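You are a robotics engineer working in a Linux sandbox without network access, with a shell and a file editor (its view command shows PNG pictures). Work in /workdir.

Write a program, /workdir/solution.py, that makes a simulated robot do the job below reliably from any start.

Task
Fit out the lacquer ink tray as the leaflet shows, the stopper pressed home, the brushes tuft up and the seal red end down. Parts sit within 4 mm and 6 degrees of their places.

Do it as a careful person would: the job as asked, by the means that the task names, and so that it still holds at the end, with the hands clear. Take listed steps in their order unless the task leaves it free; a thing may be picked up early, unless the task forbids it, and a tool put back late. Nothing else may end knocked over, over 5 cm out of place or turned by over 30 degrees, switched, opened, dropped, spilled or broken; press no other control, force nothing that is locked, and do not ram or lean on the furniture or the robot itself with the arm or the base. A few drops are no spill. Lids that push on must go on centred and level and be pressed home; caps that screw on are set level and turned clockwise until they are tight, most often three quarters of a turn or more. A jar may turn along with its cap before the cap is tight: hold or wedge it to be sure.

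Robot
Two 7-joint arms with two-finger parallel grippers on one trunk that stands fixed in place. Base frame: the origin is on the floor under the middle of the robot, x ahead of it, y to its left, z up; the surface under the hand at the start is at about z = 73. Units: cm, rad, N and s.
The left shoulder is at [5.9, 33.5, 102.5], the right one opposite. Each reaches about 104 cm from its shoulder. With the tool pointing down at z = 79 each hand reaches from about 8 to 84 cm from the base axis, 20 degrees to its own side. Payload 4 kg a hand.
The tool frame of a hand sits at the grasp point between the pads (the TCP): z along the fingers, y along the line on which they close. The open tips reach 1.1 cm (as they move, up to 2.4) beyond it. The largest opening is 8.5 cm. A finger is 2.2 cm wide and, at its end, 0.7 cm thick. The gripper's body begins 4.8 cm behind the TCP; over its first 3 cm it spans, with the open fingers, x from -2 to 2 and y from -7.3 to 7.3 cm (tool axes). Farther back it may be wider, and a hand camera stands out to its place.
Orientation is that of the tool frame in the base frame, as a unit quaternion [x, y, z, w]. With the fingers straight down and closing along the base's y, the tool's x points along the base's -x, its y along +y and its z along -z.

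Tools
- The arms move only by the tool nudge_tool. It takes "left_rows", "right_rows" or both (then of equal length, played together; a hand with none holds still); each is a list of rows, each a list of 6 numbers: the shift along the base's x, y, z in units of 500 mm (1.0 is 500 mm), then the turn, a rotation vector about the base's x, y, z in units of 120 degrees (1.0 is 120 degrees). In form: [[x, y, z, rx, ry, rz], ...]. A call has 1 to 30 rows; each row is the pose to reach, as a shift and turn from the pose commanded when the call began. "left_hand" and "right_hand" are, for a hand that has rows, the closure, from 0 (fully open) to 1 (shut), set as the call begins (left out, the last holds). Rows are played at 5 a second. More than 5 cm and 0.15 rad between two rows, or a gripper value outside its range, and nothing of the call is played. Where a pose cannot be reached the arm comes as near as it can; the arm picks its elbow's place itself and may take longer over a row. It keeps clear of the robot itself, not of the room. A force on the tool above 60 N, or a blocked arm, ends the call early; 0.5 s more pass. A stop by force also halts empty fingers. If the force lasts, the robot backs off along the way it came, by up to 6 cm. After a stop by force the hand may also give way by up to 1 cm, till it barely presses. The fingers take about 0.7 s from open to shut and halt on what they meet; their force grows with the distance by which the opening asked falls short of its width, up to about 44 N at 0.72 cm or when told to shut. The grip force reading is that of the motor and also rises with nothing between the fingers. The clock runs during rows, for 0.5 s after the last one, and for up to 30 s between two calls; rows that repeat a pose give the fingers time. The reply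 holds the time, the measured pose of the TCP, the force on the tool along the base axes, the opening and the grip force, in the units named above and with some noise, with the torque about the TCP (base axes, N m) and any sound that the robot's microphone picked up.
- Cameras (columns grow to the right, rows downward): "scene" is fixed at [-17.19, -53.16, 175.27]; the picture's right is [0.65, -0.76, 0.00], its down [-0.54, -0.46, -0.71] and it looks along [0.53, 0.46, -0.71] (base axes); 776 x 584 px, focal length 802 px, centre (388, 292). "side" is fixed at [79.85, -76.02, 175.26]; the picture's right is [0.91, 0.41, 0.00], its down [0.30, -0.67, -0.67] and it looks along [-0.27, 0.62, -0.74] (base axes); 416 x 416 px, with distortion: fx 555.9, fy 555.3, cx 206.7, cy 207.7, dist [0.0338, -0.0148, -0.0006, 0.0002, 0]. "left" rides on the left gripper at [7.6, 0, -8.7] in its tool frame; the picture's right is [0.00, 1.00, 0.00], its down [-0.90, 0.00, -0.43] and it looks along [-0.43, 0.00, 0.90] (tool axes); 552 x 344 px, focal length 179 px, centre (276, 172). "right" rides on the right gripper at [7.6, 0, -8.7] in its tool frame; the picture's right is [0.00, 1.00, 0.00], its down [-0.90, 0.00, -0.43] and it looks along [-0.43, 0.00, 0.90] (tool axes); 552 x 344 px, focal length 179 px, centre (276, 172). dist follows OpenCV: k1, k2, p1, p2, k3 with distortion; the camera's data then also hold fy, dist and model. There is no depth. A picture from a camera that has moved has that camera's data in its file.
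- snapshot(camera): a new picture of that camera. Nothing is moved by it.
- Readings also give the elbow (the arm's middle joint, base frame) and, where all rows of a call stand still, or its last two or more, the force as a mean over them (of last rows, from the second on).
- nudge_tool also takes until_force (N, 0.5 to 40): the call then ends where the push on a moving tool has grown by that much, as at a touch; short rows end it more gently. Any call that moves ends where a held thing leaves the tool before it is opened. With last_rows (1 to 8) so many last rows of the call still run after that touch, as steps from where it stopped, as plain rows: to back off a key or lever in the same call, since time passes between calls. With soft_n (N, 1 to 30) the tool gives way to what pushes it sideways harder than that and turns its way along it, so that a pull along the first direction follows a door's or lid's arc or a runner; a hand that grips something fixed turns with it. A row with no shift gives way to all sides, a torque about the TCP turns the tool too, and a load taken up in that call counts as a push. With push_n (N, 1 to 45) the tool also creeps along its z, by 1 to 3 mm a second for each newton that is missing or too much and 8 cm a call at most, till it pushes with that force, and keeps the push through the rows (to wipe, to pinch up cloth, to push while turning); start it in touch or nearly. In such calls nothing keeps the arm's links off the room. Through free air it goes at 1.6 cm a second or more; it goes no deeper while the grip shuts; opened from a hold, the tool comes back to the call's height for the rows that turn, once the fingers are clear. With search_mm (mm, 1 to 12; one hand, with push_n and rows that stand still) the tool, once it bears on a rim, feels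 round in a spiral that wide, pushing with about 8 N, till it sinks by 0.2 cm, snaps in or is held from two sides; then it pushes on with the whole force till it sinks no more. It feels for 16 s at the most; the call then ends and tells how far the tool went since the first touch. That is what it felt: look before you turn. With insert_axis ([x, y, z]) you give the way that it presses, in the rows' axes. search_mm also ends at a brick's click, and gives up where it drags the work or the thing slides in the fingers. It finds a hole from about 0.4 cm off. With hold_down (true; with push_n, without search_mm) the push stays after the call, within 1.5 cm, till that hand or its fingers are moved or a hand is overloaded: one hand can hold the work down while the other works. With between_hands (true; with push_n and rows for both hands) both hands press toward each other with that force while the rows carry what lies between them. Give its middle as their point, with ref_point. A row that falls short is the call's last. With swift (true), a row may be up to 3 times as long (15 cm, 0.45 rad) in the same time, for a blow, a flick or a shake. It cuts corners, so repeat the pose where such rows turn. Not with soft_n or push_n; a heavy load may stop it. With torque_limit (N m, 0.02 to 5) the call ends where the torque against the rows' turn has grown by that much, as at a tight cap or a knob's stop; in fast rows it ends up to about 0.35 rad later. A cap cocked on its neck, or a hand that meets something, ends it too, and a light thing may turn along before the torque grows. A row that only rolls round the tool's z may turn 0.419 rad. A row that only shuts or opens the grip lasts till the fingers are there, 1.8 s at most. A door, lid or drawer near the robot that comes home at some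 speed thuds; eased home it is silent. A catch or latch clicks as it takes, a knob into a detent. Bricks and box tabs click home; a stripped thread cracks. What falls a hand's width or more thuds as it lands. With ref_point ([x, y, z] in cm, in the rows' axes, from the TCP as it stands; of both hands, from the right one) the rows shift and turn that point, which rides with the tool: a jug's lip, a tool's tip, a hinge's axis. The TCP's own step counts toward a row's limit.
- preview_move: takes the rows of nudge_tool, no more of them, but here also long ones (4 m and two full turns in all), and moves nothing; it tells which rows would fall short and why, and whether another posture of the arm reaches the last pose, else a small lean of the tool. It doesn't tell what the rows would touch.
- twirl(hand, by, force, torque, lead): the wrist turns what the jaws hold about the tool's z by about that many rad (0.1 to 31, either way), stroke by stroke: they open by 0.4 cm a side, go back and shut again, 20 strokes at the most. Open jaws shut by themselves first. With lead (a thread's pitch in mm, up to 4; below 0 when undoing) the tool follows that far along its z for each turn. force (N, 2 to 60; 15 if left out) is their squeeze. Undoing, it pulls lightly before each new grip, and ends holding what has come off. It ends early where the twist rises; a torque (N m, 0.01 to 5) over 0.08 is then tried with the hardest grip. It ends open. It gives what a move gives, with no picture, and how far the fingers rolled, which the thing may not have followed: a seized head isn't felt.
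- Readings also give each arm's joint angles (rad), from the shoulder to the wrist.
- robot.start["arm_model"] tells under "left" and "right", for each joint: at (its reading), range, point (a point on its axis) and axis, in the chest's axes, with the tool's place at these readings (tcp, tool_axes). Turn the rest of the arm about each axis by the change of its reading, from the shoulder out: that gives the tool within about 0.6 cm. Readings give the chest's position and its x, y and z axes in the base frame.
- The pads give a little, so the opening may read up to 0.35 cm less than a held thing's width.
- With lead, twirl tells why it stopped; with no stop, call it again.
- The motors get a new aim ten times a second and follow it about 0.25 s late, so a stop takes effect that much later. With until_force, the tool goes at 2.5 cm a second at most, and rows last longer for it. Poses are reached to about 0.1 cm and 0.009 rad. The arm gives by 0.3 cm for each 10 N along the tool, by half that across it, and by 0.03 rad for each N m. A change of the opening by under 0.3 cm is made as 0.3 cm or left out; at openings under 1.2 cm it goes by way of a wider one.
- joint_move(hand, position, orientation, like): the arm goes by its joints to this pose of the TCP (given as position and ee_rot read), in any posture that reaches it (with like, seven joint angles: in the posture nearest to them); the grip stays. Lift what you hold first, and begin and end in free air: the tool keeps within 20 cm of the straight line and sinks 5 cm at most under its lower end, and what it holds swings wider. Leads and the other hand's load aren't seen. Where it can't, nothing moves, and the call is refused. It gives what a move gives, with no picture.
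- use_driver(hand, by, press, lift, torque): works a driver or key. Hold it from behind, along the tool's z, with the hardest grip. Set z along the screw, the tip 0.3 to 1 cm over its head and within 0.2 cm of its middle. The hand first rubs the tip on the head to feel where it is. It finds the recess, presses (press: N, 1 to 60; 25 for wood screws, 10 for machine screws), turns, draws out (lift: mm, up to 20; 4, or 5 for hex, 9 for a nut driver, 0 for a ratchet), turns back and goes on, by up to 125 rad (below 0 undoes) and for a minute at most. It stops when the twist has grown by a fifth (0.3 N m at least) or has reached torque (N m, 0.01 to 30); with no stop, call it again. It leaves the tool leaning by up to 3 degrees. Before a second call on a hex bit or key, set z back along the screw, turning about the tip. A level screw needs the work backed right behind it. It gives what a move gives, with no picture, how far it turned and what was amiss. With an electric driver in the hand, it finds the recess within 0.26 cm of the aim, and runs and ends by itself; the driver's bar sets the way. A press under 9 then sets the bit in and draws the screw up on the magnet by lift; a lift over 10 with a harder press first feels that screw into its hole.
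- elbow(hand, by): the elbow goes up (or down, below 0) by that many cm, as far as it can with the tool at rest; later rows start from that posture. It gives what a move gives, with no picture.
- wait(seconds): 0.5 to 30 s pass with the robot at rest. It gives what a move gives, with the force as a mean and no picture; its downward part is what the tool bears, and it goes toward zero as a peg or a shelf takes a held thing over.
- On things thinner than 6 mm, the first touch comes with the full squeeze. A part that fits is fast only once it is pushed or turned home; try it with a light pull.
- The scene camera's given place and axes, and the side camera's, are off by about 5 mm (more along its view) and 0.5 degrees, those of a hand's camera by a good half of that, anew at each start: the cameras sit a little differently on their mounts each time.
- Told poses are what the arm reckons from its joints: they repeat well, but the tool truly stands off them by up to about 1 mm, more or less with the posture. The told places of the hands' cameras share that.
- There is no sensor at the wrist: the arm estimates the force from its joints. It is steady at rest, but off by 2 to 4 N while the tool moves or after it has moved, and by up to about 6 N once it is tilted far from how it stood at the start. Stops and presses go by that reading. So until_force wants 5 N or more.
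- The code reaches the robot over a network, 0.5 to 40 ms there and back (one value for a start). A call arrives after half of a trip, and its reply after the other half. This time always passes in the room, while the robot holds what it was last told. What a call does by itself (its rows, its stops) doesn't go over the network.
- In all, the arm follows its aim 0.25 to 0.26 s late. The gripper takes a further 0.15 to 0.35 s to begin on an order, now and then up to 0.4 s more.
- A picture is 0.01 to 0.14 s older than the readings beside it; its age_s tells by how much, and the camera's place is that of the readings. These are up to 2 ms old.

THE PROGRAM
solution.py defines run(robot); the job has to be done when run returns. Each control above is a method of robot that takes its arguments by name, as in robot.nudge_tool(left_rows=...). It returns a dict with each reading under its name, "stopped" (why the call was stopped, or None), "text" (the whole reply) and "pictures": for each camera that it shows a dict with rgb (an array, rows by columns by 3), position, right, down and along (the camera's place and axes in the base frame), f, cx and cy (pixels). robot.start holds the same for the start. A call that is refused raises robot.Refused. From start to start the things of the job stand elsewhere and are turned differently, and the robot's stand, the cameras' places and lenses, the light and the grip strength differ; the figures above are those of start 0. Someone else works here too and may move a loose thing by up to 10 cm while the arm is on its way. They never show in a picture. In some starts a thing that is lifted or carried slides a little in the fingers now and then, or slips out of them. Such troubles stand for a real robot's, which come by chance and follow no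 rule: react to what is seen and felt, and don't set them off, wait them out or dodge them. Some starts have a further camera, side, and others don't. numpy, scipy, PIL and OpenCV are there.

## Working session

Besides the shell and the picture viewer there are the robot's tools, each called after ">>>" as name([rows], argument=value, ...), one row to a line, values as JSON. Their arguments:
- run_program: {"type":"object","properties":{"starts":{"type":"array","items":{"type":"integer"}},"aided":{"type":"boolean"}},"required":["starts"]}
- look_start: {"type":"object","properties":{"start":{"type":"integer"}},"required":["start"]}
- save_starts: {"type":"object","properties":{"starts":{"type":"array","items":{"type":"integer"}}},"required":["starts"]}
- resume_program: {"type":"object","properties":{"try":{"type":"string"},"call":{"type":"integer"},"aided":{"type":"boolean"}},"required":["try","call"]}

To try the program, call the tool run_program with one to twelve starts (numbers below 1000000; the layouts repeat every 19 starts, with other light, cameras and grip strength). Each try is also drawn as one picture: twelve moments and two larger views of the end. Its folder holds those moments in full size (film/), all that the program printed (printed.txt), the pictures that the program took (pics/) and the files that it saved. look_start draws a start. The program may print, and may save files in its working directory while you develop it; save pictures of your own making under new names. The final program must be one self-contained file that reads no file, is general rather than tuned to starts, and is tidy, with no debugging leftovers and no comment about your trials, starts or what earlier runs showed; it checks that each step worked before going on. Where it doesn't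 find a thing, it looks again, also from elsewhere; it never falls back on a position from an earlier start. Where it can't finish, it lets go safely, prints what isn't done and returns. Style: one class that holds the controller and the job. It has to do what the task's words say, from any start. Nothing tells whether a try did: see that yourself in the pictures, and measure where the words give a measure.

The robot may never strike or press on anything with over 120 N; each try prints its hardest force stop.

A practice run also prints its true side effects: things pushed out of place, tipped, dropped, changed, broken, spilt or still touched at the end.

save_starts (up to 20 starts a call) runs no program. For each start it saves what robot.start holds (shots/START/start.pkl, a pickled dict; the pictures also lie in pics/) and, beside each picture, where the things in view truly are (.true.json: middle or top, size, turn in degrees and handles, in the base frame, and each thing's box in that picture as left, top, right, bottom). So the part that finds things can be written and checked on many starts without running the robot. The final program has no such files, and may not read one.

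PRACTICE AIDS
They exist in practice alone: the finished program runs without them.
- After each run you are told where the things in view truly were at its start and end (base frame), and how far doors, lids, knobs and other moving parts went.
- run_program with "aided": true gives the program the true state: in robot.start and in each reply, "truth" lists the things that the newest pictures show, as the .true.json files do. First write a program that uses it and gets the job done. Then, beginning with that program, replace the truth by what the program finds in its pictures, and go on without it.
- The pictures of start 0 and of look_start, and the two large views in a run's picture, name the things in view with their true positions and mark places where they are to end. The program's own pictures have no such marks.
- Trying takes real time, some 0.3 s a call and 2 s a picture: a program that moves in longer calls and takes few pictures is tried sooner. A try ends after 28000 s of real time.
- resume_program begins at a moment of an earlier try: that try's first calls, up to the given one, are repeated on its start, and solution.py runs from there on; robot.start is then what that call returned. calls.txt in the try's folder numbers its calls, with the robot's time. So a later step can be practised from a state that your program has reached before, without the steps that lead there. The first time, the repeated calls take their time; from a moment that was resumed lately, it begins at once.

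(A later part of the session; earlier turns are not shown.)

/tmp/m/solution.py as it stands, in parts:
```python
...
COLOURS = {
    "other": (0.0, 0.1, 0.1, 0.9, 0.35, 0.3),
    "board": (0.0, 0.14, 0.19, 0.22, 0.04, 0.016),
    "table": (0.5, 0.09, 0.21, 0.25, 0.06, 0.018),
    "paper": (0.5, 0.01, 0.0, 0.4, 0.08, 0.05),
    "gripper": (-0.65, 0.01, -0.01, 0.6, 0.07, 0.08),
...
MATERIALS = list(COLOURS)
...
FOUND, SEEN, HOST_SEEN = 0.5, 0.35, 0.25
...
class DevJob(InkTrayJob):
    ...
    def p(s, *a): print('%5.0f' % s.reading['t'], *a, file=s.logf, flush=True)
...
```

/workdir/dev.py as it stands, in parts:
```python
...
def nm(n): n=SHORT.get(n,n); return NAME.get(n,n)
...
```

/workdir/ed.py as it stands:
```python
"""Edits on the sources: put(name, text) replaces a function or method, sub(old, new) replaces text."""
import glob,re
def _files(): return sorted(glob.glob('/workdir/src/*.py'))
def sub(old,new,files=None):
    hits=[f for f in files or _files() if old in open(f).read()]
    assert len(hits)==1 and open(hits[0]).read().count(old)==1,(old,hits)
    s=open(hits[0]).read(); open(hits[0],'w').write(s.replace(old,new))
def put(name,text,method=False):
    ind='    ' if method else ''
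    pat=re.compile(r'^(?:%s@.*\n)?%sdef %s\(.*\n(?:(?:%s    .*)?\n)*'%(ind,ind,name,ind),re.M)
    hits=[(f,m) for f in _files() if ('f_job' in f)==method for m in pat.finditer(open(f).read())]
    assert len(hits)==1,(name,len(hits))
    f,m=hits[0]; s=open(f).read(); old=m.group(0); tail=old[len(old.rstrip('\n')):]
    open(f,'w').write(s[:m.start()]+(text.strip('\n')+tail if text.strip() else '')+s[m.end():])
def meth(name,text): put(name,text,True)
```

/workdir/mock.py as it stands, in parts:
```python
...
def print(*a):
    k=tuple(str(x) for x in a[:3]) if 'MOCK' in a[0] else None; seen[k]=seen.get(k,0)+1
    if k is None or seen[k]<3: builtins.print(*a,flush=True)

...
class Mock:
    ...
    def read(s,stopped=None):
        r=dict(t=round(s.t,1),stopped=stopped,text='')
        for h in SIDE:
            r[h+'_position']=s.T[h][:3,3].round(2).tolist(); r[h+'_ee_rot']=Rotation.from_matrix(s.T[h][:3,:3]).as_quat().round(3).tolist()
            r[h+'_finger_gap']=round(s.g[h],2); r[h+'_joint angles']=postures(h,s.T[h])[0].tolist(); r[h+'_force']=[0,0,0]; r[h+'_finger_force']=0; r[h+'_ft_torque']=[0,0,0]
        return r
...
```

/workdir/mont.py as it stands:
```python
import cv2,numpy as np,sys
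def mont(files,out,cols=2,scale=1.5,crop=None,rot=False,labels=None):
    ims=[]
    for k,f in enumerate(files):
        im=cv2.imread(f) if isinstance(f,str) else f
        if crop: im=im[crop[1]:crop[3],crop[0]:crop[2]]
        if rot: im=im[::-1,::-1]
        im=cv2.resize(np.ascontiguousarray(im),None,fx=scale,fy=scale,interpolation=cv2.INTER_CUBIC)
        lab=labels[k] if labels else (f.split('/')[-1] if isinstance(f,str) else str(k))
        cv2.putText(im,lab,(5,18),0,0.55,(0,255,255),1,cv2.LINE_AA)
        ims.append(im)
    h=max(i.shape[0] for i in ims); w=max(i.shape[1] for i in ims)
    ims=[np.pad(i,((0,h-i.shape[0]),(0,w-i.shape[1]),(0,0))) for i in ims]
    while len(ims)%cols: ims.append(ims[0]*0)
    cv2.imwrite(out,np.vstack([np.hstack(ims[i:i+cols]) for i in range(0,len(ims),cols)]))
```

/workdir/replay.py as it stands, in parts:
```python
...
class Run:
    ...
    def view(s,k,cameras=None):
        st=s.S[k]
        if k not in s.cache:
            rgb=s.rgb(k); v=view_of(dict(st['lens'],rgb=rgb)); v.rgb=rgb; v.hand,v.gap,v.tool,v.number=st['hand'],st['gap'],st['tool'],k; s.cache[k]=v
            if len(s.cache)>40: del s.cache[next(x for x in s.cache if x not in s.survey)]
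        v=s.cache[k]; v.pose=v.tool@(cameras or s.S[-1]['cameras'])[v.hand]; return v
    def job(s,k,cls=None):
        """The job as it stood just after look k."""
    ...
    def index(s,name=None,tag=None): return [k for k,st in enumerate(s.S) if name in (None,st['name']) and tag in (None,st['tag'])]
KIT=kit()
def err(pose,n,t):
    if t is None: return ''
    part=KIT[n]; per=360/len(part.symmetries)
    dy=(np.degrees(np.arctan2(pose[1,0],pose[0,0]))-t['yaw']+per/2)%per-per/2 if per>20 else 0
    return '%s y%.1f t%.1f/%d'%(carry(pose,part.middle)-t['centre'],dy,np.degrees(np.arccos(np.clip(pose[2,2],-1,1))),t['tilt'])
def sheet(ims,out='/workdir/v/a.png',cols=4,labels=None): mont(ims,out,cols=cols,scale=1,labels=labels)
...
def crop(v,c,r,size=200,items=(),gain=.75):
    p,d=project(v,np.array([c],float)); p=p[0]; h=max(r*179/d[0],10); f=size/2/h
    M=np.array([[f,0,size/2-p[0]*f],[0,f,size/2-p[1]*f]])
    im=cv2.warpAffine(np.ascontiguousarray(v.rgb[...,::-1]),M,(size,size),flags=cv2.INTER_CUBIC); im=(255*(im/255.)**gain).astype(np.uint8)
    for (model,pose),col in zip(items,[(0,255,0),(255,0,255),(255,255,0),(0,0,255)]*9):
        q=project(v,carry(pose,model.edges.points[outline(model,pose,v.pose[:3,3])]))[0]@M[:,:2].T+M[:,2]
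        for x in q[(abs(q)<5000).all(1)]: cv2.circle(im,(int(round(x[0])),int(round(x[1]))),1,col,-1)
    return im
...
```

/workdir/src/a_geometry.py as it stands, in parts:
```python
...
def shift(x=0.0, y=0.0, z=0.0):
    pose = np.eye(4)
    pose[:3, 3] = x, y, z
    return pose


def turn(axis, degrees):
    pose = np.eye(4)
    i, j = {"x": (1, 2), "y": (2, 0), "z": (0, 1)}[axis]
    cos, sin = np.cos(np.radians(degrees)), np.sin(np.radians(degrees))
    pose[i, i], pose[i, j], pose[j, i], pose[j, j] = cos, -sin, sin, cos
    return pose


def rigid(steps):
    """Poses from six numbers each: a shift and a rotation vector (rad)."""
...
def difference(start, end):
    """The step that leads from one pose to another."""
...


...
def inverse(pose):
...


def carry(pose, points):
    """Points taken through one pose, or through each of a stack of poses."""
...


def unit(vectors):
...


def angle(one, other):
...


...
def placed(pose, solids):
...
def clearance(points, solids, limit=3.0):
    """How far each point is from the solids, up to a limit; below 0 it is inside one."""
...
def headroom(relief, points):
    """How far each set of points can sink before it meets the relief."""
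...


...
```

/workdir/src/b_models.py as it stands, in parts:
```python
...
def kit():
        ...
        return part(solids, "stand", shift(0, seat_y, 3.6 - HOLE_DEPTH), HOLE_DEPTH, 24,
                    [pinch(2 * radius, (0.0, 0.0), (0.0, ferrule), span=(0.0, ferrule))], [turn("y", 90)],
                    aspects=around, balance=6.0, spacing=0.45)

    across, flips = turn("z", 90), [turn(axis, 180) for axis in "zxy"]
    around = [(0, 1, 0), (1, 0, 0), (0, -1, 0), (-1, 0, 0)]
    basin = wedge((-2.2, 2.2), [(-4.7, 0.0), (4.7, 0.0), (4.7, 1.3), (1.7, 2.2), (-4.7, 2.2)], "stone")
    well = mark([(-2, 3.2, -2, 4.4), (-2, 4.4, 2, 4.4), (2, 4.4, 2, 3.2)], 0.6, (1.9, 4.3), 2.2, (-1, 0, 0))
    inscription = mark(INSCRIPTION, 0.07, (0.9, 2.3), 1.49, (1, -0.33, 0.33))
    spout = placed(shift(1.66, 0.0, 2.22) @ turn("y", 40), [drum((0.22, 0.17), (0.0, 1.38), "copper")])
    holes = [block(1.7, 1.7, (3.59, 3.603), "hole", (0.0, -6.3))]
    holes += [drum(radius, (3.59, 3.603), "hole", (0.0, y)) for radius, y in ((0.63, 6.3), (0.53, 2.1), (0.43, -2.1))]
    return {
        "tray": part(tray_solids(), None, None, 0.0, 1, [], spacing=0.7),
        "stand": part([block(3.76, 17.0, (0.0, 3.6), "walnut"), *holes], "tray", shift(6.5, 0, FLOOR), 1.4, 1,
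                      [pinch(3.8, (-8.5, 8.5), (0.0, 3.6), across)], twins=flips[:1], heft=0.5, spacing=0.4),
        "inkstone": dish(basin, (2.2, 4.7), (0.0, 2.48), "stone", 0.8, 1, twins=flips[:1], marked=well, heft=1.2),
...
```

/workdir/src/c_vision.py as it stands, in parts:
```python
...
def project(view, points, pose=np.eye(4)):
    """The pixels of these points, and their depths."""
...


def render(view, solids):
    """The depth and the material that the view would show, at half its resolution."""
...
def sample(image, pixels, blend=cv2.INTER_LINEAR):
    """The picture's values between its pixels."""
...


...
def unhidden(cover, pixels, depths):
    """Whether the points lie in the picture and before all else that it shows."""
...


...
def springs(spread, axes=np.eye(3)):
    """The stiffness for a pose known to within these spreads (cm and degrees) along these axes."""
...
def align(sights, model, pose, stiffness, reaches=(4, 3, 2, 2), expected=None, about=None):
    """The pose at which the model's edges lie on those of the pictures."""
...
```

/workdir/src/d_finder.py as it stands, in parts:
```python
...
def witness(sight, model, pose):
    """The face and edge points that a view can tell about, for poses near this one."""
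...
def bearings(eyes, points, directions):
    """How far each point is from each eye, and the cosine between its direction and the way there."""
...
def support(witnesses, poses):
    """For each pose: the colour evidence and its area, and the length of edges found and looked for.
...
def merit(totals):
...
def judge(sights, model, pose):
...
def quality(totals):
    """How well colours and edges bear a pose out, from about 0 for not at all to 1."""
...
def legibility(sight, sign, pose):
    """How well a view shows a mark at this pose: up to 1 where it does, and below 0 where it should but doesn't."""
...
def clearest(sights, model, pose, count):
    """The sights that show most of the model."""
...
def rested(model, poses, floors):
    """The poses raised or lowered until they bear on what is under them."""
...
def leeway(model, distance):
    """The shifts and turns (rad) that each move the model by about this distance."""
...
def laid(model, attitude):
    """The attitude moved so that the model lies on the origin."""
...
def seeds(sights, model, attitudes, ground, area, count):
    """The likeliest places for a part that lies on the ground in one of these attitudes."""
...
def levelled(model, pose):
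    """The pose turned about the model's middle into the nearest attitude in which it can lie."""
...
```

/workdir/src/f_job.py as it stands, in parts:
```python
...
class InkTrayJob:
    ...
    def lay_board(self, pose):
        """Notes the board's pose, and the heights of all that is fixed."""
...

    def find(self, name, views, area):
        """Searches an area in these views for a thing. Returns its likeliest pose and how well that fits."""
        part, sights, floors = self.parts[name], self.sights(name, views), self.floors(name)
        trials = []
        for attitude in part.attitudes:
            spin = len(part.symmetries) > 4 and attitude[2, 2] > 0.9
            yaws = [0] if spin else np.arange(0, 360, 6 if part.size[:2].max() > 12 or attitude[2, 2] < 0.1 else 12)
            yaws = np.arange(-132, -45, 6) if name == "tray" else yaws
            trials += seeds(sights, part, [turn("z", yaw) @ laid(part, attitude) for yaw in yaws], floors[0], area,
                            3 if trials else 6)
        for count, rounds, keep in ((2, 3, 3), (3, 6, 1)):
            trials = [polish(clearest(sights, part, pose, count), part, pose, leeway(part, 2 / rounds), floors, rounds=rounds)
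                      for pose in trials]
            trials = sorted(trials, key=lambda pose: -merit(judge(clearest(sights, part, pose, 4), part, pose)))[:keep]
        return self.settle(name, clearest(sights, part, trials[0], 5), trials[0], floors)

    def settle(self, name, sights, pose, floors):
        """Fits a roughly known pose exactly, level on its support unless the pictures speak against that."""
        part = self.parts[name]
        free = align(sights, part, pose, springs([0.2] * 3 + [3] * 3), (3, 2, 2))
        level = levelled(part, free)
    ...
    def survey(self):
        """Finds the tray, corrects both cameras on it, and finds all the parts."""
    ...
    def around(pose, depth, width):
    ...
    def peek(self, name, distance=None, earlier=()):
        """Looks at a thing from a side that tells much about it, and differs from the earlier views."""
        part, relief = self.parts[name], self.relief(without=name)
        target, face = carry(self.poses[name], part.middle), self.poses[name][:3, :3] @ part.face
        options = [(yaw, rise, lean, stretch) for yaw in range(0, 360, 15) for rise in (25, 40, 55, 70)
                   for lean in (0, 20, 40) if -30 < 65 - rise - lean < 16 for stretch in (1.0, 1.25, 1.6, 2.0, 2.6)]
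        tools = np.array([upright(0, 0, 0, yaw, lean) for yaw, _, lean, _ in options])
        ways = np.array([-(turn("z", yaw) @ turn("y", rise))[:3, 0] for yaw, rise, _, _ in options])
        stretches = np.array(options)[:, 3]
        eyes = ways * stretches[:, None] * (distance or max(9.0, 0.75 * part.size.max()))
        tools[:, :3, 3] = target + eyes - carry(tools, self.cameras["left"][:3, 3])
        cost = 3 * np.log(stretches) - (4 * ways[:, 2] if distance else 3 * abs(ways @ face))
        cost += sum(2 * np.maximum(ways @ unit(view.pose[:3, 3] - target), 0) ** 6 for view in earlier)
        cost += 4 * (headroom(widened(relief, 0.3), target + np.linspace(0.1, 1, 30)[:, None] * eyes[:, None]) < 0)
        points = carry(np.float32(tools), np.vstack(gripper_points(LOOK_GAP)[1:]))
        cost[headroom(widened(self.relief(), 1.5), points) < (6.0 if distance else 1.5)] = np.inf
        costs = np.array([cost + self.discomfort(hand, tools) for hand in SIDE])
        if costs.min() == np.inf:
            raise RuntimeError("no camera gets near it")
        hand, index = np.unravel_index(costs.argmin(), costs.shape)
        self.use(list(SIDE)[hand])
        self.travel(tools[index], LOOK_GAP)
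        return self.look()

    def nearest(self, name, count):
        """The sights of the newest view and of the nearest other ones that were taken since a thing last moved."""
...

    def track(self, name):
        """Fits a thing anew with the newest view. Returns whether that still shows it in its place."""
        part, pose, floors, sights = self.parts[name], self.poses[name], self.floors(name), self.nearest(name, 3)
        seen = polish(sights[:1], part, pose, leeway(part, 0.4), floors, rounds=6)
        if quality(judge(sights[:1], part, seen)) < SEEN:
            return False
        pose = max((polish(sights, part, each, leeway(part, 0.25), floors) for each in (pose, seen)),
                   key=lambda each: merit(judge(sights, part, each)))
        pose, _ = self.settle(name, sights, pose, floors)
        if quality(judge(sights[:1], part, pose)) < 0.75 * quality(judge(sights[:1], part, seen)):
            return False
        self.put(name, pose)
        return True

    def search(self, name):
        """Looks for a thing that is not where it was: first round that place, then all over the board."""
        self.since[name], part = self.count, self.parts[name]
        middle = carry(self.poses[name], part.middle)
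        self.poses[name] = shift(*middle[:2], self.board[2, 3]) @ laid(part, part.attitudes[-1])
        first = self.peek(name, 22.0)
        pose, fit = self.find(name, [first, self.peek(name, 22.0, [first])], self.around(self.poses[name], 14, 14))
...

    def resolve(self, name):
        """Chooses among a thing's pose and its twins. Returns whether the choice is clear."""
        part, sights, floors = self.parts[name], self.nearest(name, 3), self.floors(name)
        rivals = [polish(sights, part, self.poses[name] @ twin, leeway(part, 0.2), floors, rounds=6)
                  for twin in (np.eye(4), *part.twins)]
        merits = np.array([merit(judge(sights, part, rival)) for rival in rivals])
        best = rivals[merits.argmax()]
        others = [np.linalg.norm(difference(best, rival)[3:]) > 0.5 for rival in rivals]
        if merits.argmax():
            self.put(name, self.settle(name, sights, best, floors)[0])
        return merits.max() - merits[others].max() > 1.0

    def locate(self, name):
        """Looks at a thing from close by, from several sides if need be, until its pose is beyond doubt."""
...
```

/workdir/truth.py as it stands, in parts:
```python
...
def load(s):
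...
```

```bash
cd /workdir && sed -i 's/INSCRIPTION, 0.07/INSCRIPTION, 0.08/' src/b_models.py; cat > /tmp/e.py <<'E'
from ed import *
put('polish','''
def polish(sights, model, pose, spread, floors=None, level=False, rounds=9):
    """Climbs to the pose that suits the pictures best, by ever narrower random trials; if level, without tilting."""
    random, root, middle = np.random.default_rng(0), np.diag(spread), shift(*model.middle)
    for count in range(rounds):
        if count % 3 == 0:
            witnesses = [witness(sight, model, pose) for sight in sights]
        steps = random.standard_normal((90, 6)) @ root.T
        steps[0] = 0
        if level:
            steps[:, 3:] = np.outer(steps[:, 3:] @ pose[2, :3], pose[2, :3])
        trials = pose @ middle @ rigid(steps) @ inverse(middle)
        if floors is not None:
            trials = rested(model, trials, floors)
            steps[:, :3] = (inverse(pose @ middle) @ trials @ middle)[:, :3, 3]
        elite = steps[np.argsort(-merit(support(witnesses, trials)))[:14]]
        root = np.linalg.cholesky(0.7 * elite.T @ elite / len(elite) + 0.12 * root @ root.T)
        pose = pose @ middle @ rigid(elite.mean(0)) @ inverse(middle)
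    return pose


def settle(sights, model, pose, reach, floors):
    """Fits a pose that is known to within the reach, level on its support unless the pictures speak against that."""
    free = polish(sights, model, pose, leeway(model, reach), floors)
    level = max((polish(sights, model, levelled(model, each), leeway(model, reach), floors, True, 6) for each in (pose, free)),
                key=lambda each: merit(judge(sights, model, each)))
    gaps = [headroom(floor, carry(level, model.edges.points)) for floor in floors]
    level = align(sights, model, shift(z=-min(gaps, key=abs)) @ level, springs([0.3, 0.3, 0.03, 0.1, 0.1, 4]), (3, 2, 2))
    free = align(sights, model, free, springs([0.2] * 3 + [3] * 3), (3, 2, 2))
    tilted, even = (judge(sights, model, each) for each in (free, level))
    margin = (0.12 if gaps[0] - gaps[1] < 0.1 else 0.03) * (tilted[1] + tilted[3]) + len(sights)
    return free if merit(tilted) > merit(even) + margin else level


def apart(model, one, other):
    """How far the model's outside moves from one pose to the other."""
    return max(clearance(carry(inverse(b) @ a, model.corners), model.solids).max() for a, b in ((one, other), (other, one)))
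''')
meth('settle','')
meth('find','''
    def find(self, name, views, area):
        """Searches an area in these views for a thing. Returns its likeliest pose and how well that fits."""
        part, sights, floors = self.parts[name], self.sights(name, views), self.floors(name)
        trials = []
        for attitude in part.attitudes:
            spin = len(part.symmetries) > 4 and attitude[2, 2] > 0.9
            yaws = [0] if spin else np.arange(0, 360, 6 if part.size.max() > 12 else 12)
            yaws = np.arange(-132, -45, 6) if name == "tray" else yaws
            trials += seeds(sights, part, [turn("z", yaw) @ laid(part, attitude) for yaw in yaws], floors[0], area,
                            3 if trials else 6)

        def ranked(poses):
            return sorted(poses, key=lambda pose: -merit(judge(clearest(sights, part, pose, 4), part, pose)))

        trials = ranked(polish(clearest(sights, part, pose, 2), part, pose, leeway(part, 0.7), floors, level, 3)
                        for pose in trials for level in (True, False))
        best = ranked(settle(clearest(sights, part, pose, 4), part, pose, 0.35, floors) for pose in trials[:3])[0]
        return best, quality(judge(clearest(sights, part, best, 4), part, best))
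''')
meth('track','''
    def track(self, name):
        """Fits a thing anew with the newest view. Returns whether that still shows it at or near its place."""
        part, pose, floors, sights = self.parts[name], self.poses[name], self.floors(name), self.nearest(name, 3)
        guesses = [pose]
        if part.size.max() < 3.0:
            middle = carry(pose, part.middle)
            guesses = [shift(*middle[:2], pose[2, 3]) @ turn("z", yaw) @ laid(part, part.attitudes[-1])
                       for yaw in range(0, 360, 45)] + guesses
            guesses = [polish(sights, part, each, leeway(part, 0.3), floors, True, 4) for each in guesses]
        pose = settle(sights, part, max(guesses, key=lambda each: merit(judge(sights, part, each))), 0.3, floors)
        seen = settle(sights[:1], part, pose, 0.5, floors)
        joint, alone = (quality(judge(sights[:1], part, each)) for each in (pose, seen))
        if max(joint, alone) < SEEN:
            return False
        if alone > joint + 0.1 and apart(part, pose, seen) > 0.3:
            pose, self.since[name] = seen, sights[0].view.number
        self.put(name, pose)
        return True
''')
meth('resolve','''
    def resolve(self, name):
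        """Chooses among a thing's pose and its twins. Returns whether the choice is clear."""
        part, sights = self.parts[name], self.nearest(name, 3)
        if not part.twins:
            return True
        rivals = self.poses[name] @ np.array([np.eye(4), *part.twins])
        scores = np.array([sum(10 * legibility(sight, part.mark, rival) for sight in sights) if part.mark
                           else merit(judge(sights, part.detail, rival)) for rival in rivals])
        best = rivals[scores.argmax()]
        self.put(name, best)
        return scores.max() - scores[[np.linalg.norm(difference(best, rival)[3:]) > 0.25 for rival in rivals]].max() > 3.0
''')
sub('''        target, face = carry(self.poses[name], part.middle), self.poses[name][:3, :3] @ part.face
''','''        target, aspects = carry(self.poses[name], part.middle), self.poses[name][:3, :3] @ part.aspects.T
''')
sub('''3 * abs(ways @ face))
''','''3 * (ways @ aspects).max(1))
        local = carry(inverse(tools @ self.cameras["left"]) @ self.poses[name], part.edges.points[::7])
        cost += 8 * ((abs(local[..., :2] / local[..., 2:] - (0.0, -0.3)) > (1.3, 0.6)).any(-1)).mean(-1)
''')
E
./py /tmp/e.py; cat > t_track.py <<'E'
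from replay import *
from multiprocessing import Pool
def bad(pose,n,t):
    part=KIT[n]; per=360/len(part.symmetries); d=carry(pose,part.middle)-t['centre']
    dy=(np.degrees(np.arctan2(pose[1,0],pose[0,0]))-t['yaw']+per/2)%per-per/2 if per>20 and t['tilt']<45 else 0
    return np.hypot(*d[:2])>.2 or abs(dy)>2.5 or abs(np.degrees(np.arccos(np.clip(pose[2,2],-1,1)))-t['tilt'])>3
def one(name):
    r=Run(name); out=[]; qs={}
    for k,st in enumerate(r.S):
        n=st['name']
        if st['tag'] not in('peek','approach') or n not in st['truth'] or (ONLY and n not in ONLY): continue
        t=st['truth'][n]
        if np.linalg.norm(carry(st['poses'][n],KIT[n].middle)-t['centre'])>1.5: continue
        j=r.job(k); t0=time.time(); ok=j.track(n); clear=ok and j.resolve(n); q=quality(judge(j.nearest(n,1),KIT[n],j.poses[n])); qs.setdefault(n[:6],[]).append(q)
        if not ok or bad(j.poses[n],n,t) or (not clear and st['tag']=='peek'): out.append('%s %d %s %s ok=%d clear=%d q%.2f %s %.1fs'%(name[-2:],k,st['tag'][:4],n,ok,clear,q,err(j.poses[n],n,t),time.time()-t0))
    return '\n'.join(out+[' '.join('%s:%.2f'%(n,min(q)) for n,q in qs.items())])
ONLY=[nm(x) for x in sys.argv[2:]]
with Pool(2) as p:
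    for x in p.imap(one,[os.path.basename(d) for d in sorted(glob.glob('runs/'+sys.argv[1]))]): print(x,flush=True)
E
time ./py t_track.py '011*'
```

```text
19 24 appr long divider ok=1 clear=0 q0.85 [0.   0.73 0.29] y-0.2 t1.5/0 0.5s
19 68 peek stopper ok=1 clear=1 q0.37 [ 0.15 -0.13  0.04] y0.0 t94.0/94 0.6s
19 84 peek stopper ok=1 clear=1 q0.64 [ 0.09 -0.19  0.03] y0.0 t94.0/94 0.6s
19 98 appr bamboo brush ok=1 clear=1 q0.73 [ 0.2  -0.19 -0.07] y0.0 t0.5/0 0.5s
19 117 peek seal ok=1 clear=1 q0.77 [ 0.02 -0.1  -0.05] y-5.7 t0.0/0 0.4s
19 118 appr seal ok=1 clear=1 q0.79 [ 0.02 -0.09 -0.04] y-4.7 t0.0/0 0.3s
short :0.61 long d:0.53 inksto:0.82 rest:0.61 pot:0.77 droppe:0.70 lid:0.86 stoppe:0.37 ink st:0.47 stand:0.44 bamboo:0.72 black :0.63 red br:0.70 seal:0.77
20 44 appr dropper ok=1 clear=0 q0.71 [-0.27 -0.04  0.05] y-1.6 t0.0/0 0.9s
20 45 peek dropper ok=1 clear=0 q0.68 [-0.19  0.07  0.05] y1.1 t0.0/0 0.7s
20 46 peek dropper ok=1 clear=0 q0.69 [ 0.16 -0.07  0.05] y2.2 t0.0/0 0.8s
20 48 appr dropper ok=1 clear=0 q0.71 [-0.27 -0.06  0.05] y-1.6 t0.0/0 0.9s
20 49 peek dropper ok=1 clear=0 q0.67 [-0.21  0.02  0.04] y-2.8 t0.0/0 0.6s
20 50 peek dropper ok=1 clear=0 q0.71 [ 0.17 -0.07  0.04] y2.2 t0.0/0 0.8s
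20 52 appr dropper ok=1 clear=0 q0.72 [-0.3  -0.08  0.05] y-2.0 t0.0/0 0.9s
20 53 peek dropper ok=1 clear=0 q0.71 [-0.21  0.06  0.04] y-2.1 t0.0/0 0.6s
20 54 peek dropper ok=1 clear=0 q0.71 [ 0.17 -0.08  0.05] y2.1 t0.0/0 0.8s
20 57 appr dropper ok=1 clear=0 q0.69 [-0.27 -0.05  0.05] y-1.7 t0.0/0 0.9s
20 58 peek dropper ok=1 clear=0 q0.69 [-0.22  0.04  0.04] y0.4 t0.0/0 0.6s
20 59 peek dropper ok=1 clear=0 q0.72 [ 0.15 -0.07  0.04] y2.1 t0.0/0 0.8s
20 62 peek dropper ok=1 clear=0 q0.65 [-0.19  0.09  0.05] y0.3 t0.0/0 0.6s
20 63 peek dropper ok=1 clear=1 q0.72 [ 0.14 -0.06  0.05] y2.6 t0.0/0 0.8s
20 65 appr dropper ok=1 clear=0 q0.71 [-0.27 -0.07  0.05] y-1.3 t0.0/0 0.8s
20 78 peek stopper ok=1 clear=1 q0.61 [0.13 0.08 0.06] y0.0 t6.4/0 0.6s
short :0.43 long d:0.63 inksto:0.65 rest:0.69 pot:0.77 droppe:0.59 lid:0.80 stoppe:0.44 ink st:0.54 stand:0.85 bamboo:0.46 black :0.63 red br:0.54 seal:0.68
21 19 appr short divider ok=1 clear=1 q0.85 [ 0.06  0.07 -0.02] y-0.1 t3.2/0 0.4s
21 73 peek ink stick ok=1 clear=1 q0.73 [-0.   -0.08 -0.09] y-0.3 t14.1/11 0.5s
21 74 peek ink stick ok=1 clear=1 q0.68 [ 0.02 -0.09  0.03] y-0.3 t14.8/11 0.5s
21 75 appr ink stick ok=1 clear=1 q0.69 [ 0.03 -0.1   0.02] y-0.4 t14.0/11 0.5s
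short :0.56 long d:0.63 inksto:0.69 rest:0.62 pot:0.83 droppe:0.68 lid:0.80 stoppe:0.40 ink st:0.68 stand:0.60 bamboo:0.42 black :0.67 red br:0.41 seal:0.63
23 97 peek stopper ok=1 clear=1 q0.69 [ 0.02 -0.03  0.03] y0.0 t6.1/0 0.6s
short :0.39 long d:0.45 inksto:0.81 rest:0.63 pot:0.74 droppe:0.63 lid:0.82 stoppe:0.41 ink st:0.60 stand:0.73 bamboo:0.57 black :0.58 red br:0.65
26 18 peek short divider ok=1 clear=0 q0.53 [-0.   -0.03 -0.09] y-0.2 t0.0/0 0.6s
26 23 peek long divider ok=1 clear=1 q0.67 [-0.02  0.09 -0.01] y-0.2 t5.0/0 0.6s
26 55 peek stopper ok=1 clear=1 q0.43 [ 0.15 -0.26  0.04] y0.0 t94.0/94 0.6s
26 102 appr ink stick ok=1 clear=1 q0.55 [ 0.02 -0.06 -0.14] y-0.1 t8.5/12 0.4s
26 130 peek black brush ok=1 clear=1 q0.68 [ 0.06 -0.27  0.01] y0.0 t90.0/90 0.3s
short :0.53 long d:0.67 inksto:0.83 rest:0.70 pot:0.81 droppe:0.68 lid:0.81 stoppe:0.43 ink st:0.55 stand:0.78 bamboo:0.60 black :0.65 red br:0.71
long d:0.77 inksto:0.80 rest:0.67 pot:0.79 droppe:0.71 lid:0.71 stoppe:0.49 ink st:0.63 stand:0.75 bamboo:0.65 black :0.65 red br:0.76 seal:0.62
real	1m50.864s
user	3m21.914s
sys	0m0.822s
```

```bash
cd /workdir && cat > /tmp/e.py <<'E'
from ed import *
sub('''        joint, alone = (quality(judge(sights[:1], part, each)) for each in (pose, seen))
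''','''        nudged = align(sights[:1], part, pose, springs([0.1] * 3 + [0.5] * 3))
        joint, alone = (quality(judge(sights[:1], part, each)) for each in (nudged, seen))
''')
sub('alone > joint + 0.1 and apart(part, pose, seen) > 0.3','alone > joint + 0.15 and apart(part, pose, seen) > 0.3')
E
./py /tmp/e.py; grep -h "cal " runs/011*/log.txt | cut -c1-140; cat > t_survey.py <<'E'
from replay import *
from multiprocessing import Pool
def one(name):
    r=Run(name); out=[]; k=r.survey[-1]; j=r.job(k); j.poses={'tray':r.S[k+1]['poses']['tray']}; j.cameras=r.S[k+1]['cameras']; j.lay_board(j.poses['tray']); t0=time.time()
    for n in list(KIT)[1:]:
        j.poses[n],q=j.find(n,j.survey_views,j.around(j.board@shift(y=4.),24,40)); j.since[n]=0; t=r.S[k+1]['truth'].get(n)
        d=np.linalg.norm(carry(j.poses[n],KIT[n].middle)-t['centre']) if t else -1; tilt=angle(j.poses[n][:3,2],np.array([0,0,1.]))
        out.append('%s %.2f'%(n[:5],q)+(' !!%.1f t%d'%(d,tilt) if not 0<=d<.35 or abs(90-abs(90-tilt)-(90-abs(90-t['tilt'])))>8 else ''))
    return name[-2:]+' '+' '.join(out)+' %.0fs'%(time.time()-t0)
with Pool(2) as p:
    for x in p.imap(one,[os.path.basename(d) for d in sorted(glob.glob('runs/'+sys.argv[1]))]): print(x,flush=True)
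E
time ./py t_survey.py '011*'; cat t_find.py | head -40
```

```text
   23 cal left [-0.11 -0.13 -0.01  0.14 -0.23 -0.12] err [ 0.   -0.14 -0.02] yaw -0.2 tilt 0.0/0
   49 cal right [-0.22  0.09 -0.09 -0.15  0.    0.19] err [ 0.01 -0.03 -0.02] yaw -0.2 tilt 0.0/0
   22 cal left [-0.14  0.15  0.43 -0.15  0.19  0.02] err [ 0.09 -0.11 -0.03] yaw -0.1 tilt 0.0/0
   46 cal right [-0.01  0.12  0.12 -0.1  -0.09 -0.04] err [ 0.01 -0.12 -0.03] yaw -0.1 tilt 0.0/0
   22 cal left [-0.28  0.02 -0.53  0.13 -0.22 -0.15] err [-0.05 -0.07 -0.03] yaw -0.3 tilt 0.0/0
   47 cal right [ 0.07  0.32  0.21 -0.41  0.01  0.17] err [-0.01  0.05 -0.03] yaw -0.1 tilt 0.0/0
   29 cal left [-0.01  0.19  0.03  0.11 -0.03  0.09] err [-0.02 -0.02 -0.02] yaw 0.0 tilt 0.0/0
   63 cal right [ 0.17 -0.   -0.31  0.01  0.05 -0.06] err [ 0.01 -0.06 -0.03] yaw 0.0 tilt 0.0/0
   30 cal left [ 0.18  0.01  0.04 -0.21  0.17 -0.17] err [-0.03 -0.04 -0.02] yaw -0.1 tilt 0.0/0
   64 cal right [-0.01  0.14 -0.25 -0.36  0.36  0.16] err [-0.04  0.03 -0.02] yaw 0.1 tilt 0.0/0
   24 cal left [ 0.18 -0.12  0.22  0.14  0.13  0.12] err [-0.   -0.   -0.02] yaw 0.1 tilt 0.0/0
   48 cal right [ 0.04  0.25 -0.08  0.02 -0.03  0.16] err [ 0.02 -0.   -0.02] yaw 0.3 tilt 0.0/0
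19 stand 0.85 inkst 0.79 rest 0.48 pot 0.80 lid 0.67 dropp 0.67 seal 0.70 ink s 0.70 bambo 0.66 black 0.61 red b 0.68 long  0.80 !!1.1 t160 short 0.62 stopp 0.33 31s
20 stand 0.79 inkst 0.73 rest 0.69 pot 0.78 lid 0.77 dropp 0.70 seal 0.65 ink s 0.54 !!32.4 t57 bambo 0.64 black 0.54 red b 0.56 long  0.78 !!0.2 t14 short 0.62 stopp 0.43 30s
21 stand 0.73 inkst 0.75 rest 0.77 pot 0.81 lid 0.79 dropp 0.66 seal 0.62 ink s 0.63 !!0.4 t0 bambo 0.59 black 0.53 red b 0.61 long  0.76 short 0.66 stopp 0.38 31s
23 stand 0.80 inkst 0.75 rest 0.52 pot 0.79 lid 0.82 dropp 0.63 seal 0.78 ink s 0.71 bambo 0.59 black 0.43 !!67.1 t90 red b 0.63 long  0.57 !!0.5 t90 short 0.71 stopp 0.36 31s
26 stand 0.80 inkst 0.76 rest 0.69 pot 0.79 lid 0.80 dropp 0.66 seal 0.69 ink s 0.44 !!0.3 t0 bambo 0.65 black 0.57 red b 0.57 long  0.62 !!23.9 t3 short 0.70 !!24.8 t0 stopp 0.47 29s
31 stand 0.81 inkst 0.75 rest 0.76 pot 0.80 lid 0.83 dropp 0.65 seal 0.63 ink s 0.71 bambo 0.71 black 0.58 red b 0.69 long  0.70 short 0.18 !!22.5 t0 stopp 0.38 !!0.9 t0 29s
from dev import *
class R: start={}
def err(part,pose,t):
    c=carry(pose,part.middle)-t['centre']; yaw=np.degrees(np.arctan2(pose[1,0],pose[0,0])); tilt=np.degrees(np.arccos(pose[2,2]))
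    per=360/len(part.symmetries); dy=(yaw-t['yaw']+per/2)%per-per/2 if per>20 else 0
    return '%s dyaw %6.1f tilt %5.1f/%3d'%(c,dy,tilt,t['tilt'])
def prepare(run,verbose=False):
    V=[w for w in load_views(run) if w.tag in('survey','cal')]; J=InkTrayJob(R); T={}
    for w in V: T.update(w.truth)
    S=[w for w in V if w.tag=='survey']; t0=time.time()
    pose,q=J.find('tray',[S[3],S[7]],((25,80),(-35,35)))
    if verbose>1: print('tray',err(J.parts['tray'],pose,T['tray']),round(q,2),round(time.time()-t0,1))
    J.poses['tray']=pose; J.since['tray']=0; J.lay_board(pose)
    for h in SIDE:
        W=[w for w in V if w.hand==h]; s=J.sights('tray',W)
        ref=np.median(np.vstack([w.colours[::2,::2][x.expected==1] for w,x in zip(W[:4],s)]),0)
        J.board_colours[h]=ref
        for w in W: w.features=None
        p,m=calibrate(J.sights('tray',[W[i] for i in (3,4,5,6,7)]),J.parts['tray'],pose)
        if verbose>1: print(h,ref,p[:3,3]-T['tray']['centre'],difference(np.eye(4),m)*[1,1,1,57,57,57],round(time.time()-t0,1))
        for w in W: w.pose=w.pose@m
    J.poses['tray']=p; J.lay_board(p); J.views=V
    return J,V,T
if __name__=='__main__':
  Q={}
  for run in sys.argv[1:]:
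    print('==',run); J,V,T=prepare(run,True); c=J.board[:3,3]; ims=[]
    U=[w for w in V if w.tag=='survey']+[w for w in V if w.tag=='cal'][::5]
    for n in list(J.parts)[1:]:
        t0=time.time(); pose,q=J.find(n,U,((c[0]-20,c[0]+28),(c[1]-40,c[1]+40))); J.poses[n]=pose; J.since[n]=0
        e=carry(pose,J.parts[n].middle)-T[n]['centre']; tilt=np.degrees(np.arccos(pose[2,2])); Q.setdefault(n,[]).append(round(q,2))
        if np.abs(e).max()>0.3 or abs(tilt-T[n]['tilt'])>3 or q<0.3 or abs(float(err(J.parts[n],pose,T[n]).split('dyaw')[1].split()[0]))%177>6 and n!='dropper': print('%-14s'%n,err(J.parts[n],pose,T[n]),'q %.2f t %.1f'%(q,time.time()-t0))
  for n in Q: print('%-14s'%n,np.array(Q[n]))
real	1m32.438s
user	3m1.286s
sys	0m0.461s
```

```bash
cd /workdir && cat >> replay.py <<'E'
def truepose(n,t,az=90):
    p=turn('z',t['yaw']+az)@turn('x',t['tilt'] if t['tilt']>2 else 0)@turn('z',-az)
    return shift(*(np.array(t['centre'])-carry(p,KIT[n].middle)))@p
def surveyed(r,upto):
    k=r.survey[-1]; j=r.job(k); P=r.S[k+1]['poses']; T=r.S[k+1]['truth']; j.poses={'tray':P['tray']}; j.cameras=r.S[k+1]['cameras']; j.lay_board(P['tray'])
    for n in list(KIT)[1:list(KIT).index(upto)]: j.poses[n]=P[n]; j.since[n]=0
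    return j,T
E
cat > /tmp/a.py <<'E'
from replay import *
import dev
ims=[];lab=[]
for run,n in (('20','ink stick'),('23','black brush'),('26','long divider'),('31','short divider'),('19','long divider'),('23','long divider')):
    r=Run('011_start'+run); j,T=surveyed(r,n); part=KIT[n]; S=[]; f=dev.seeds
    def rec(*a): x=f(*a); S.extend(x); return x
    dev.seeds=rec; pose,q=j.find(n,j.survey_views,j.around(j.board@shift(y=4.),24,40)); dev.seeds=f
    sights=j.sights(n,j.survey_views); tp=truepose(n,T[n]); tp=settle(clearest(sights,part,tp,4),part,tp,.3,j.floors(n))
    print(run,n,'seed dists',np.round([np.linalg.norm(carry(s,part.middle)-T[n]['centre']) for s in S],1))
    for p in (pose,tp):
        c=clearest(sights,part,p,4); t=judge(c,part,p); print('    ',t.round(0),'merit %.0f q %.2f'%(merit(t),quality(t)),err(p,n,T[n]))
        ims.append(crop(c[0].view,carry(p,part.middle),11,250,[(part,p)])); lab.append(run+n)
sheet(ims,cols=6,labels=lab)
E
./py /tmp/a.py
```

```text
20 ink stick seed dists [ 0.3 34.8 36.1 41.7 37.9 29.4  0.5 30.6 25.1 31.5 30.7 25.2]
     [65. 40. 21. 57.] merit 79 q 0.54 [-19.49  25.82  -0.41] y-46.4 t57.6/0
     [42. 37. 31. 46.] merit 75 q 0.62 [ 0.11 -0.11  0.03] y-0.6 t0.0/0
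23 black brush seed dists [64.   0.1 46.2 13.8 63.4 64.8 18.5 22.3 63.9]
     [36. 28. 34. 81.] merit 62 q 0.47 [-7.72 66.   -8.84] y0.0 t85.8/0
     [-7. 22. 40. 58.] merit 35 q 0.44 [-0.05 -0.02  0.02] y0.0 t0.0/0
26 long divider seed dists [ 0.1 24.1 12.  10.  10.   3.2  0.7 13.7 12.1]
     [42. 35. 49. 68.] merit 95 q 0.67 [-0.13  0.03 -0.01] y-179.9 t0.0/0
     [43. 35. 50. 68.] merit 97 q 0.68 [-0.12  0.04 -0.01] y0.0 t0.0/0
31 short divider seed dists [38.  30.4 22.8 45.6 35.1 22.7 26.7 39.2 31.6]
     [ 6. 22.  9. 41.] merit 7 q 0.19 [ 1.95 22.22  0.  ] y6.1 t0.0/0
     [11. 16. 26. 39.] merit 38 q 0.56 [ 0.02  0.01 -0.  ] y0.2 t0.0/0
19 long divider seed dists [ 0.   4.6  7.7  9.7 10.5  8.6  1.  10.2  7.8]
     [28. 20. 63. 74.] merit 99 q 0.81 [ 0.2  -1.07  0.11] y179.9 t160.4/0
     [31. 31. 52. 70.] merit 88 q 0.66 [ 0.   -0.07 -0.01] y-0.2 t0.0/0
23 long divider seed dists [10.7 19.4  1.   4.6 12.1  4.5  9.8  0.5 19.4]
     [25. 41. 46. 60.] merit 75 q 0.57 [ 0.32  0.   -0.42] y179.9 t90.0/0
     [19. 29. 34. 49.] merit 56 q 0.56 [-0.01  0.    0.  ] y0.1 t0.0/0
```

View /workdir/v/a.png

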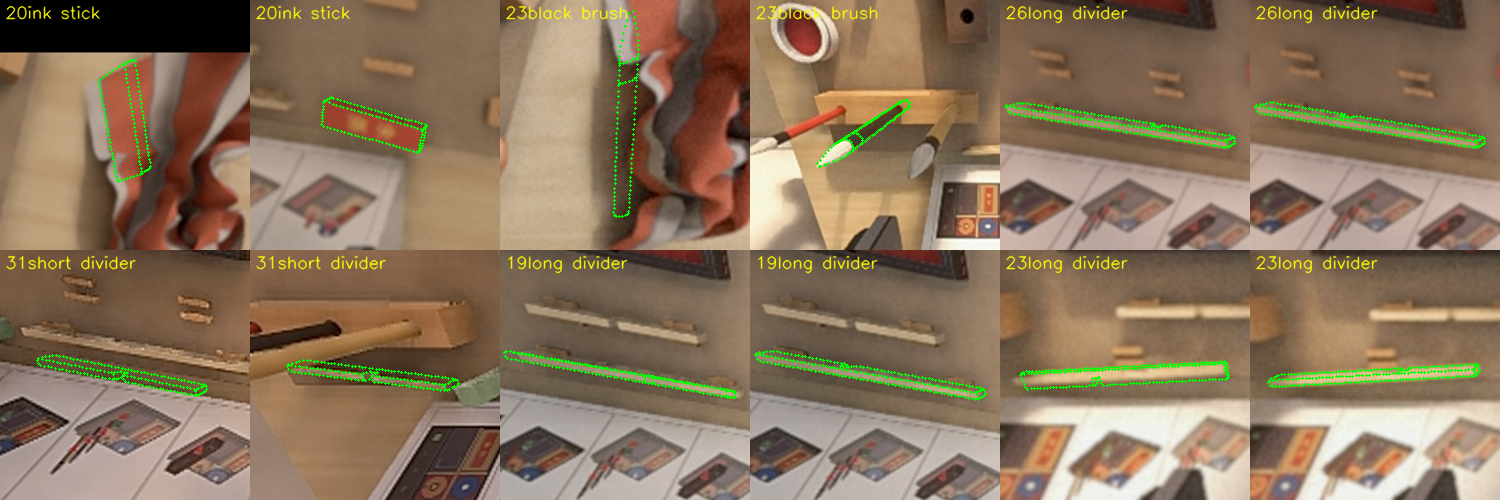

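```bash
cd /workdir && cat > /tmp/a.py <<'E'
from replay import *
from multiprocessing import Pool
def one(name):
    r=Run(name); D={}
    ks=r.survey+[k for k,st in enumerate(r.S) if st['tag'] in('peek','approach')][::2]
    for k in ks:
        kk=max(k,r.survey[-1]+1); st=r.S[kk]; j=r.job(kk); v=r.view(k); v.features=None
        for n,part in KIT.items():
            t=st['truth'].get(n)
            if t is None or n not in j.poses or np.linalg.norm(carry(j.poses[n],part.middle)-t['centre'])>.2 or abs(angle(j.poses[n][:3,2],np.array([0,0,1.]))-t['tilt'])>4: continue
            if angle(np.array(t['centre'])-v.pose[:3,3],v.pose[:3,2])>55 or np.linalg.norm(t['centre']-v.pose[:3,3])>38: continue
            s=j.sights(n,[v])[0]; pose=align([s],part,j.poses[n],springs([.15]*3+[.5]*3)); w=witness(s,part,pose)
            if not len(w.points): continue
            px,d=project(v,w.points,pose); ok=unhidden(s.cover,px,d); dep,mat=render(v,placed(pose,part.solids)); inner=(cv2.erode(mat,np.ones((2,2)))==cv2.dilate(mat,np.ones((2,2))))*mat
            ok&=sample(inner,px/2-.25,cv2.INTER_NEAREST)==w.materials; ok&=bearings(carry(inverse(pose),v.pose[:3,3])[None],w.points,w.normals)[1][0]>.4
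            f=sample(v.features,px)
            for i in np.unique(w.materials[ok]):
                m=ok&(w.materials==i)
                if m.sum()>5: x=f[m]; D.setdefault((MATERIALS[i],n),[]).append(np.c_[x,sample(s.evidence[i],px)[m]][np.random.randint(len(x),size=60)])
    return {k:np.vstack(x) for k,x in D.items()}
with Pool(2) as p: R=p.map(one,[os.path.basename(d) for d in sorted(glob.glob('runs/011*'))])
pickle.dump(R,open('/tmp/col.pkl','wb'))
for key in sorted({k for D in R for k in D}):
    X=np.vstack([D[key] for D in R if key in D]); m=np.median(X,0)[:3]; u=unit(np.array(COLOURS[key[0]][1:3])); Y=(X[:,:3]-m)@np.array([[1,0,0],[0,*u],[0,-u[1],u[0]]]).T
    print('%-11s %-9s'%(key[0],key[1][:9]),m,np.percentile(abs(Y),75,axis=0).round(3)/1.15,COLOURS[key[0]],'ev',np.array([D[key][:,3].mean() for D in R if key in D]).round(1))
E
./py /tmp/a.py
```

```text
bamboo      bamboo br [0.04 0.21 0.48] [0.21 0.06 0.02] (0.05, 0.2, 0.47, 0.25, 0.06, 0.022) ev [1.9 1.6 1.6 1.8 1.7 1.8]
brass       stopper   [-0.16  0.21  0.68] [0.4  0.21 0.06] (-0.2, 0.23, 0.75, 0.45, 0.22, 0.04) ev [1.6 2.  1.4 1.8 1.5]
cobalt      lid       [-0.12 -0.2  -0.43] [0.18 0.12 0.04] (-0.25, -0.22, -0.45, 0.25, 0.13, 0.05) ev [1.8 2.  1.5 1.8 1.9 1.9]
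copper      dropper   [-0.14  0.48  0.38] [0.45 0.15 0.04] (-0.11, 0.49, 0.38, 0.42, 0.15, 0.045) ev [1.4 1.8 1.2 1.7 1.8 1.6]
ebony       black bru [-0.9   0.19  0.24] [0.22 0.14 0.04] (-0.9, 0.18, 0.2, 0.35, 0.1, 0.04) ev [1.5 0.2 1.2 1.  1.  1.5]
hole        dropper   [-0.96  0.78  0.39] [0.52 0.2  0.16] (-1.6, 0.3, 0.15, 0.35, 0.17, 0.12) ev [-1.7  0.9 -1.7  0.5  0. ]
hole        stand     [-1.6   0.22  0.05] [0.38 0.16 0.06] (-1.6, 0.3, 0.15, 0.35, 0.17, 0.12) ev [1.4 0.9 1.  0.9 1.1 1.1]
horn        bamboo br [-1.    0.13  0.08] [0.37 0.08 0.06] (-1.0, 0.16, 0.13, 0.4, 0.12, 0.06) ev [ 1.1  0.2 -0.2  0.2  0.7]
horn        black bru [-1.01  0.07  0.05] [0.23 0.07 0.03] (-1.0, 0.16, 0.13, 0.4, 0.12, 0.06) ev [-0.3  0.5 -0.3  0.3  1.8  1. ]
horn        red brush [-1.    0.07  0.07] [0.24 0.06 0.02] (-1.0, 0.16, 0.13, 0.4, 0.12, 0.06) ev [ 0.1  0.4 -0.1]
jade        seal      [ 0.19 -0.21  0.23] [0.23 0.04 0.04] (0.05, -0.21, 0.24, 0.28, 0.05, 0.055) ev [2.  1.8 1.8 1.9 1.8]
lacquer     tray      [-0.95  0.12  0.03] [0.53 0.15 0.09] (-1.0, 0.11, 0.01, 0.45, 0.16, 0.08) ev [0.8 0.7 0.6 0.3 0.6 0.7]
paste       pot       [-0.49  0.96  0.02] [0.13 0.07 0.03] (-0.59, 1.0, 0.04, 0.25, 0.12, 0.05) ev [1.8 1.6 1.8 1.7 1.8 1.9]
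paulownia   long divi [0.17 0.11 0.22] [0.48 0.07 0.03] (0.25, 0.09, 0.22, 0.28, 0.05, 0.02) ev [ 0.9  0.7  0.4  1.1 -0.3  0.8]
paulownia   short div [0.02 0.1  0.21] [0.44 0.08 0.02] (0.25, 0.09, 0.22, 0.28, 0.05, 0.02) ev [ 1.2 -0.   0.9  0.6  1.1]
red lacquer tray      [-0.44  0.84  0.08] [0.44 0.26 0.07] (-0.46, 0.87, 0.09, 0.3, 0.2, 0.05) ev [1.7 1.1 1.7 1.2 1.9 1.4]
stone       inkstone  [-0.36  0.14 -0.09] [0.3  0.04 0.04] (-0.45, 0.14, -0.09, 0.45, 0.04, 0.055) ev [1.9 1.7 1.7 1.5 1.7 1.8]
vermilion   ink stick [-0.2   0.81  0.26] [0.39 0.23 0.13] (-0.3, 0.83, 0.17, 0.35, 0.18, 0.09) ev [0.6 1.2 1.2 1.4 1.1 1.1]
vermilion   red brush [-0.36  0.9   0.28] [0.23 0.17 0.09] (-0.3, 0.83, 0.17, 0.35, 0.18, 0.09) ev [1.6 0.9 1.5 1.3 1.2 1.9]
walnut      stand     [-0.37  0.24  0.18] [0.39 0.12 0.04] (-0.65, 0.28, 0.23, 0.33, 0.09, 0.04) ev [1.6 1.9 0.8 1.5 1.5 1.3]
white       bamboo br [0.41 0.01 0.04] [0.3  0.03 0.04] (0.36, 0.001, 0.0, 0.35, 0.05, 0.05) ev [0.9 1.1 0.9 0.4 1.1 1.9]
white       black bru [0.47 0.01 0.04] [0.26 0.03 0.04] (0.36, 0.001, 0.0, 0.35, 0.05, 0.05) ev [ 1.3  1.5  1.8 -0.   1.3  1.5]
white       lid       [ 0.57 -0.02 -0.03] [0.24 0.02 0.04] (0.36, 0.001, 0.0, 0.35, 0.05, 0.05) ev [1.3 1.9 1.3 1.4 1.2 1.5]
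white       pot       [ 0.12  0.01 -0.01] [0.54 0.06 0.06] (0.36, 0.001, 0.0, 0.35, 0.05, 0.05) ev [0.9 0.6 1.7 0.4 0.8 0.7]
white       red brush [0.17 0.02 0.05] [0.34 0.05 0.05] (0.36, 0.001, 0.0, 0.35, 0.05, 0.05) ev [ 1.7 -1.8  0.5  1.9]
wood        rest      [0.16 0.24 0.35] [0.24 0.08 0.02] (0.1, 0.25, 0.36, 0.5, 0.075, 0.022) ev [1.1 1.5 1.6 1.2 1.4 1.2]
```

```bash
cd /workdir && cat > /tmp/e.py <<'E'
from ed import *
import re
p='/workdir/src/b_models.py'; s=open(p).read()
for k,v in dict(paulownia=(0.18,0.1,0.215,0.36,0.06,0.022),ebony=(-0.9,0.19,0.22,0.3,0.14,0.05),horn=(-1.0,0.09,0.07,0.35,0.09,0.05),walnut=(-0.45,0.25,0.19,0.38,0.11,0.04),vermilion=(-0.25,0.84,0.25,0.35,0.2,0.11),white=(0.38,0.001,0.015,0.42,0.05,0.05),brass=(-0.18,0.22,0.72,0.45,0.22,0.05)).items():
    s=re.sub(r'    "%s": \(.*\),'%k,'    "%s": %s,'%(k,v),s,1)
open(p,'w').write(s)
E
./py /tmp/e.py; cat > /tmp/a.py <<'E'
from replay import *
ims=[];lab=[]
for run,n in (('31','short divider'),):
    r=Run('011_start'+run); j,T=surveyed(r,n); part=KIT[n]; sights=j.sights(n,j.survey_views); tp=truepose(n,T[n])
    for s in clearest(sights,part,tp,4):
        ims.append(crop(s.view,carry(tp,part.middle),12,300)); e=s.evidence[part.faces.materials[0]]; v=SimpleNamespace(**vars(s.view)); v.rgb=cv2.applyColorMap(np.uint8((e+2)*63),cv2.COLORMAP_JET)[...,::-1]
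        ims.append(crop(v,carry(tp,part.middle),12,300,gain=1)); lab+=[str(s.view.number),'']
sheet(ims,cols=4,labels=lab)
from truth import load
for s in range(19):
    T=load(s); c=np.array(T['board']['centre'])-[4,0,0]
    print(s,[(n,round(c[1]-t['centre'][1]),round(t['centre'][0]-c[0])) for n,t in T.items() if abs(c[1]-t['centre'][1])>32 or not -11.5<t['centre'][0]-c[0]<19.5],end='; ')
E
./py /tmp/a.py
```

```text
0 [('lid', 26, 21)]; 1 [('seal', 33, 14)]; 2 [('seal', 14, 20)]; 3 [('dropper', -27, 22), ('pot', 29, 21), ('lid', 34, -9)]; 4 [('lid', 32, -3), ('ink tray leaflet', 0, 32)]; 5 [('short', -24, 21), ('pot', 34, 3)]; 6 [('seal', 34, 21)]; 7 [('lid', 32, -10)]; 8 [('pot', 33, 5)]; 9 [('pot', 32, 20)]; 10 [('dropper', -28, -13), ('lid', 34, 5), ('stopper', -21, -16)]; 11 [('seal', 30, -12), ('stopper', -17, 20)]; 12 [('lid', 32, 1)]; 13 [('pot', 34, 8), ('lid', 25, -12), ('stopper', -33, 23)]; 14 [('stick', -27, -15), ('pot', 34, -8), ('stopper', -32, 21)]; 15 [('stick', -29, 20), ('seal', 19, -13)]; 16 [('seal', 37, 15)]; 17 [('pot', 26, -13), ('seal', 35, -1)]; 18 [('stopper', -13, -12)]; /tmp/e.py:5: DeprecationWarning: 'count' is passed as positional argument
  s=re.sub(r'    "%s": \(.*\),'%k,'    "%s": %s,'%(k,v),s,1)
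```

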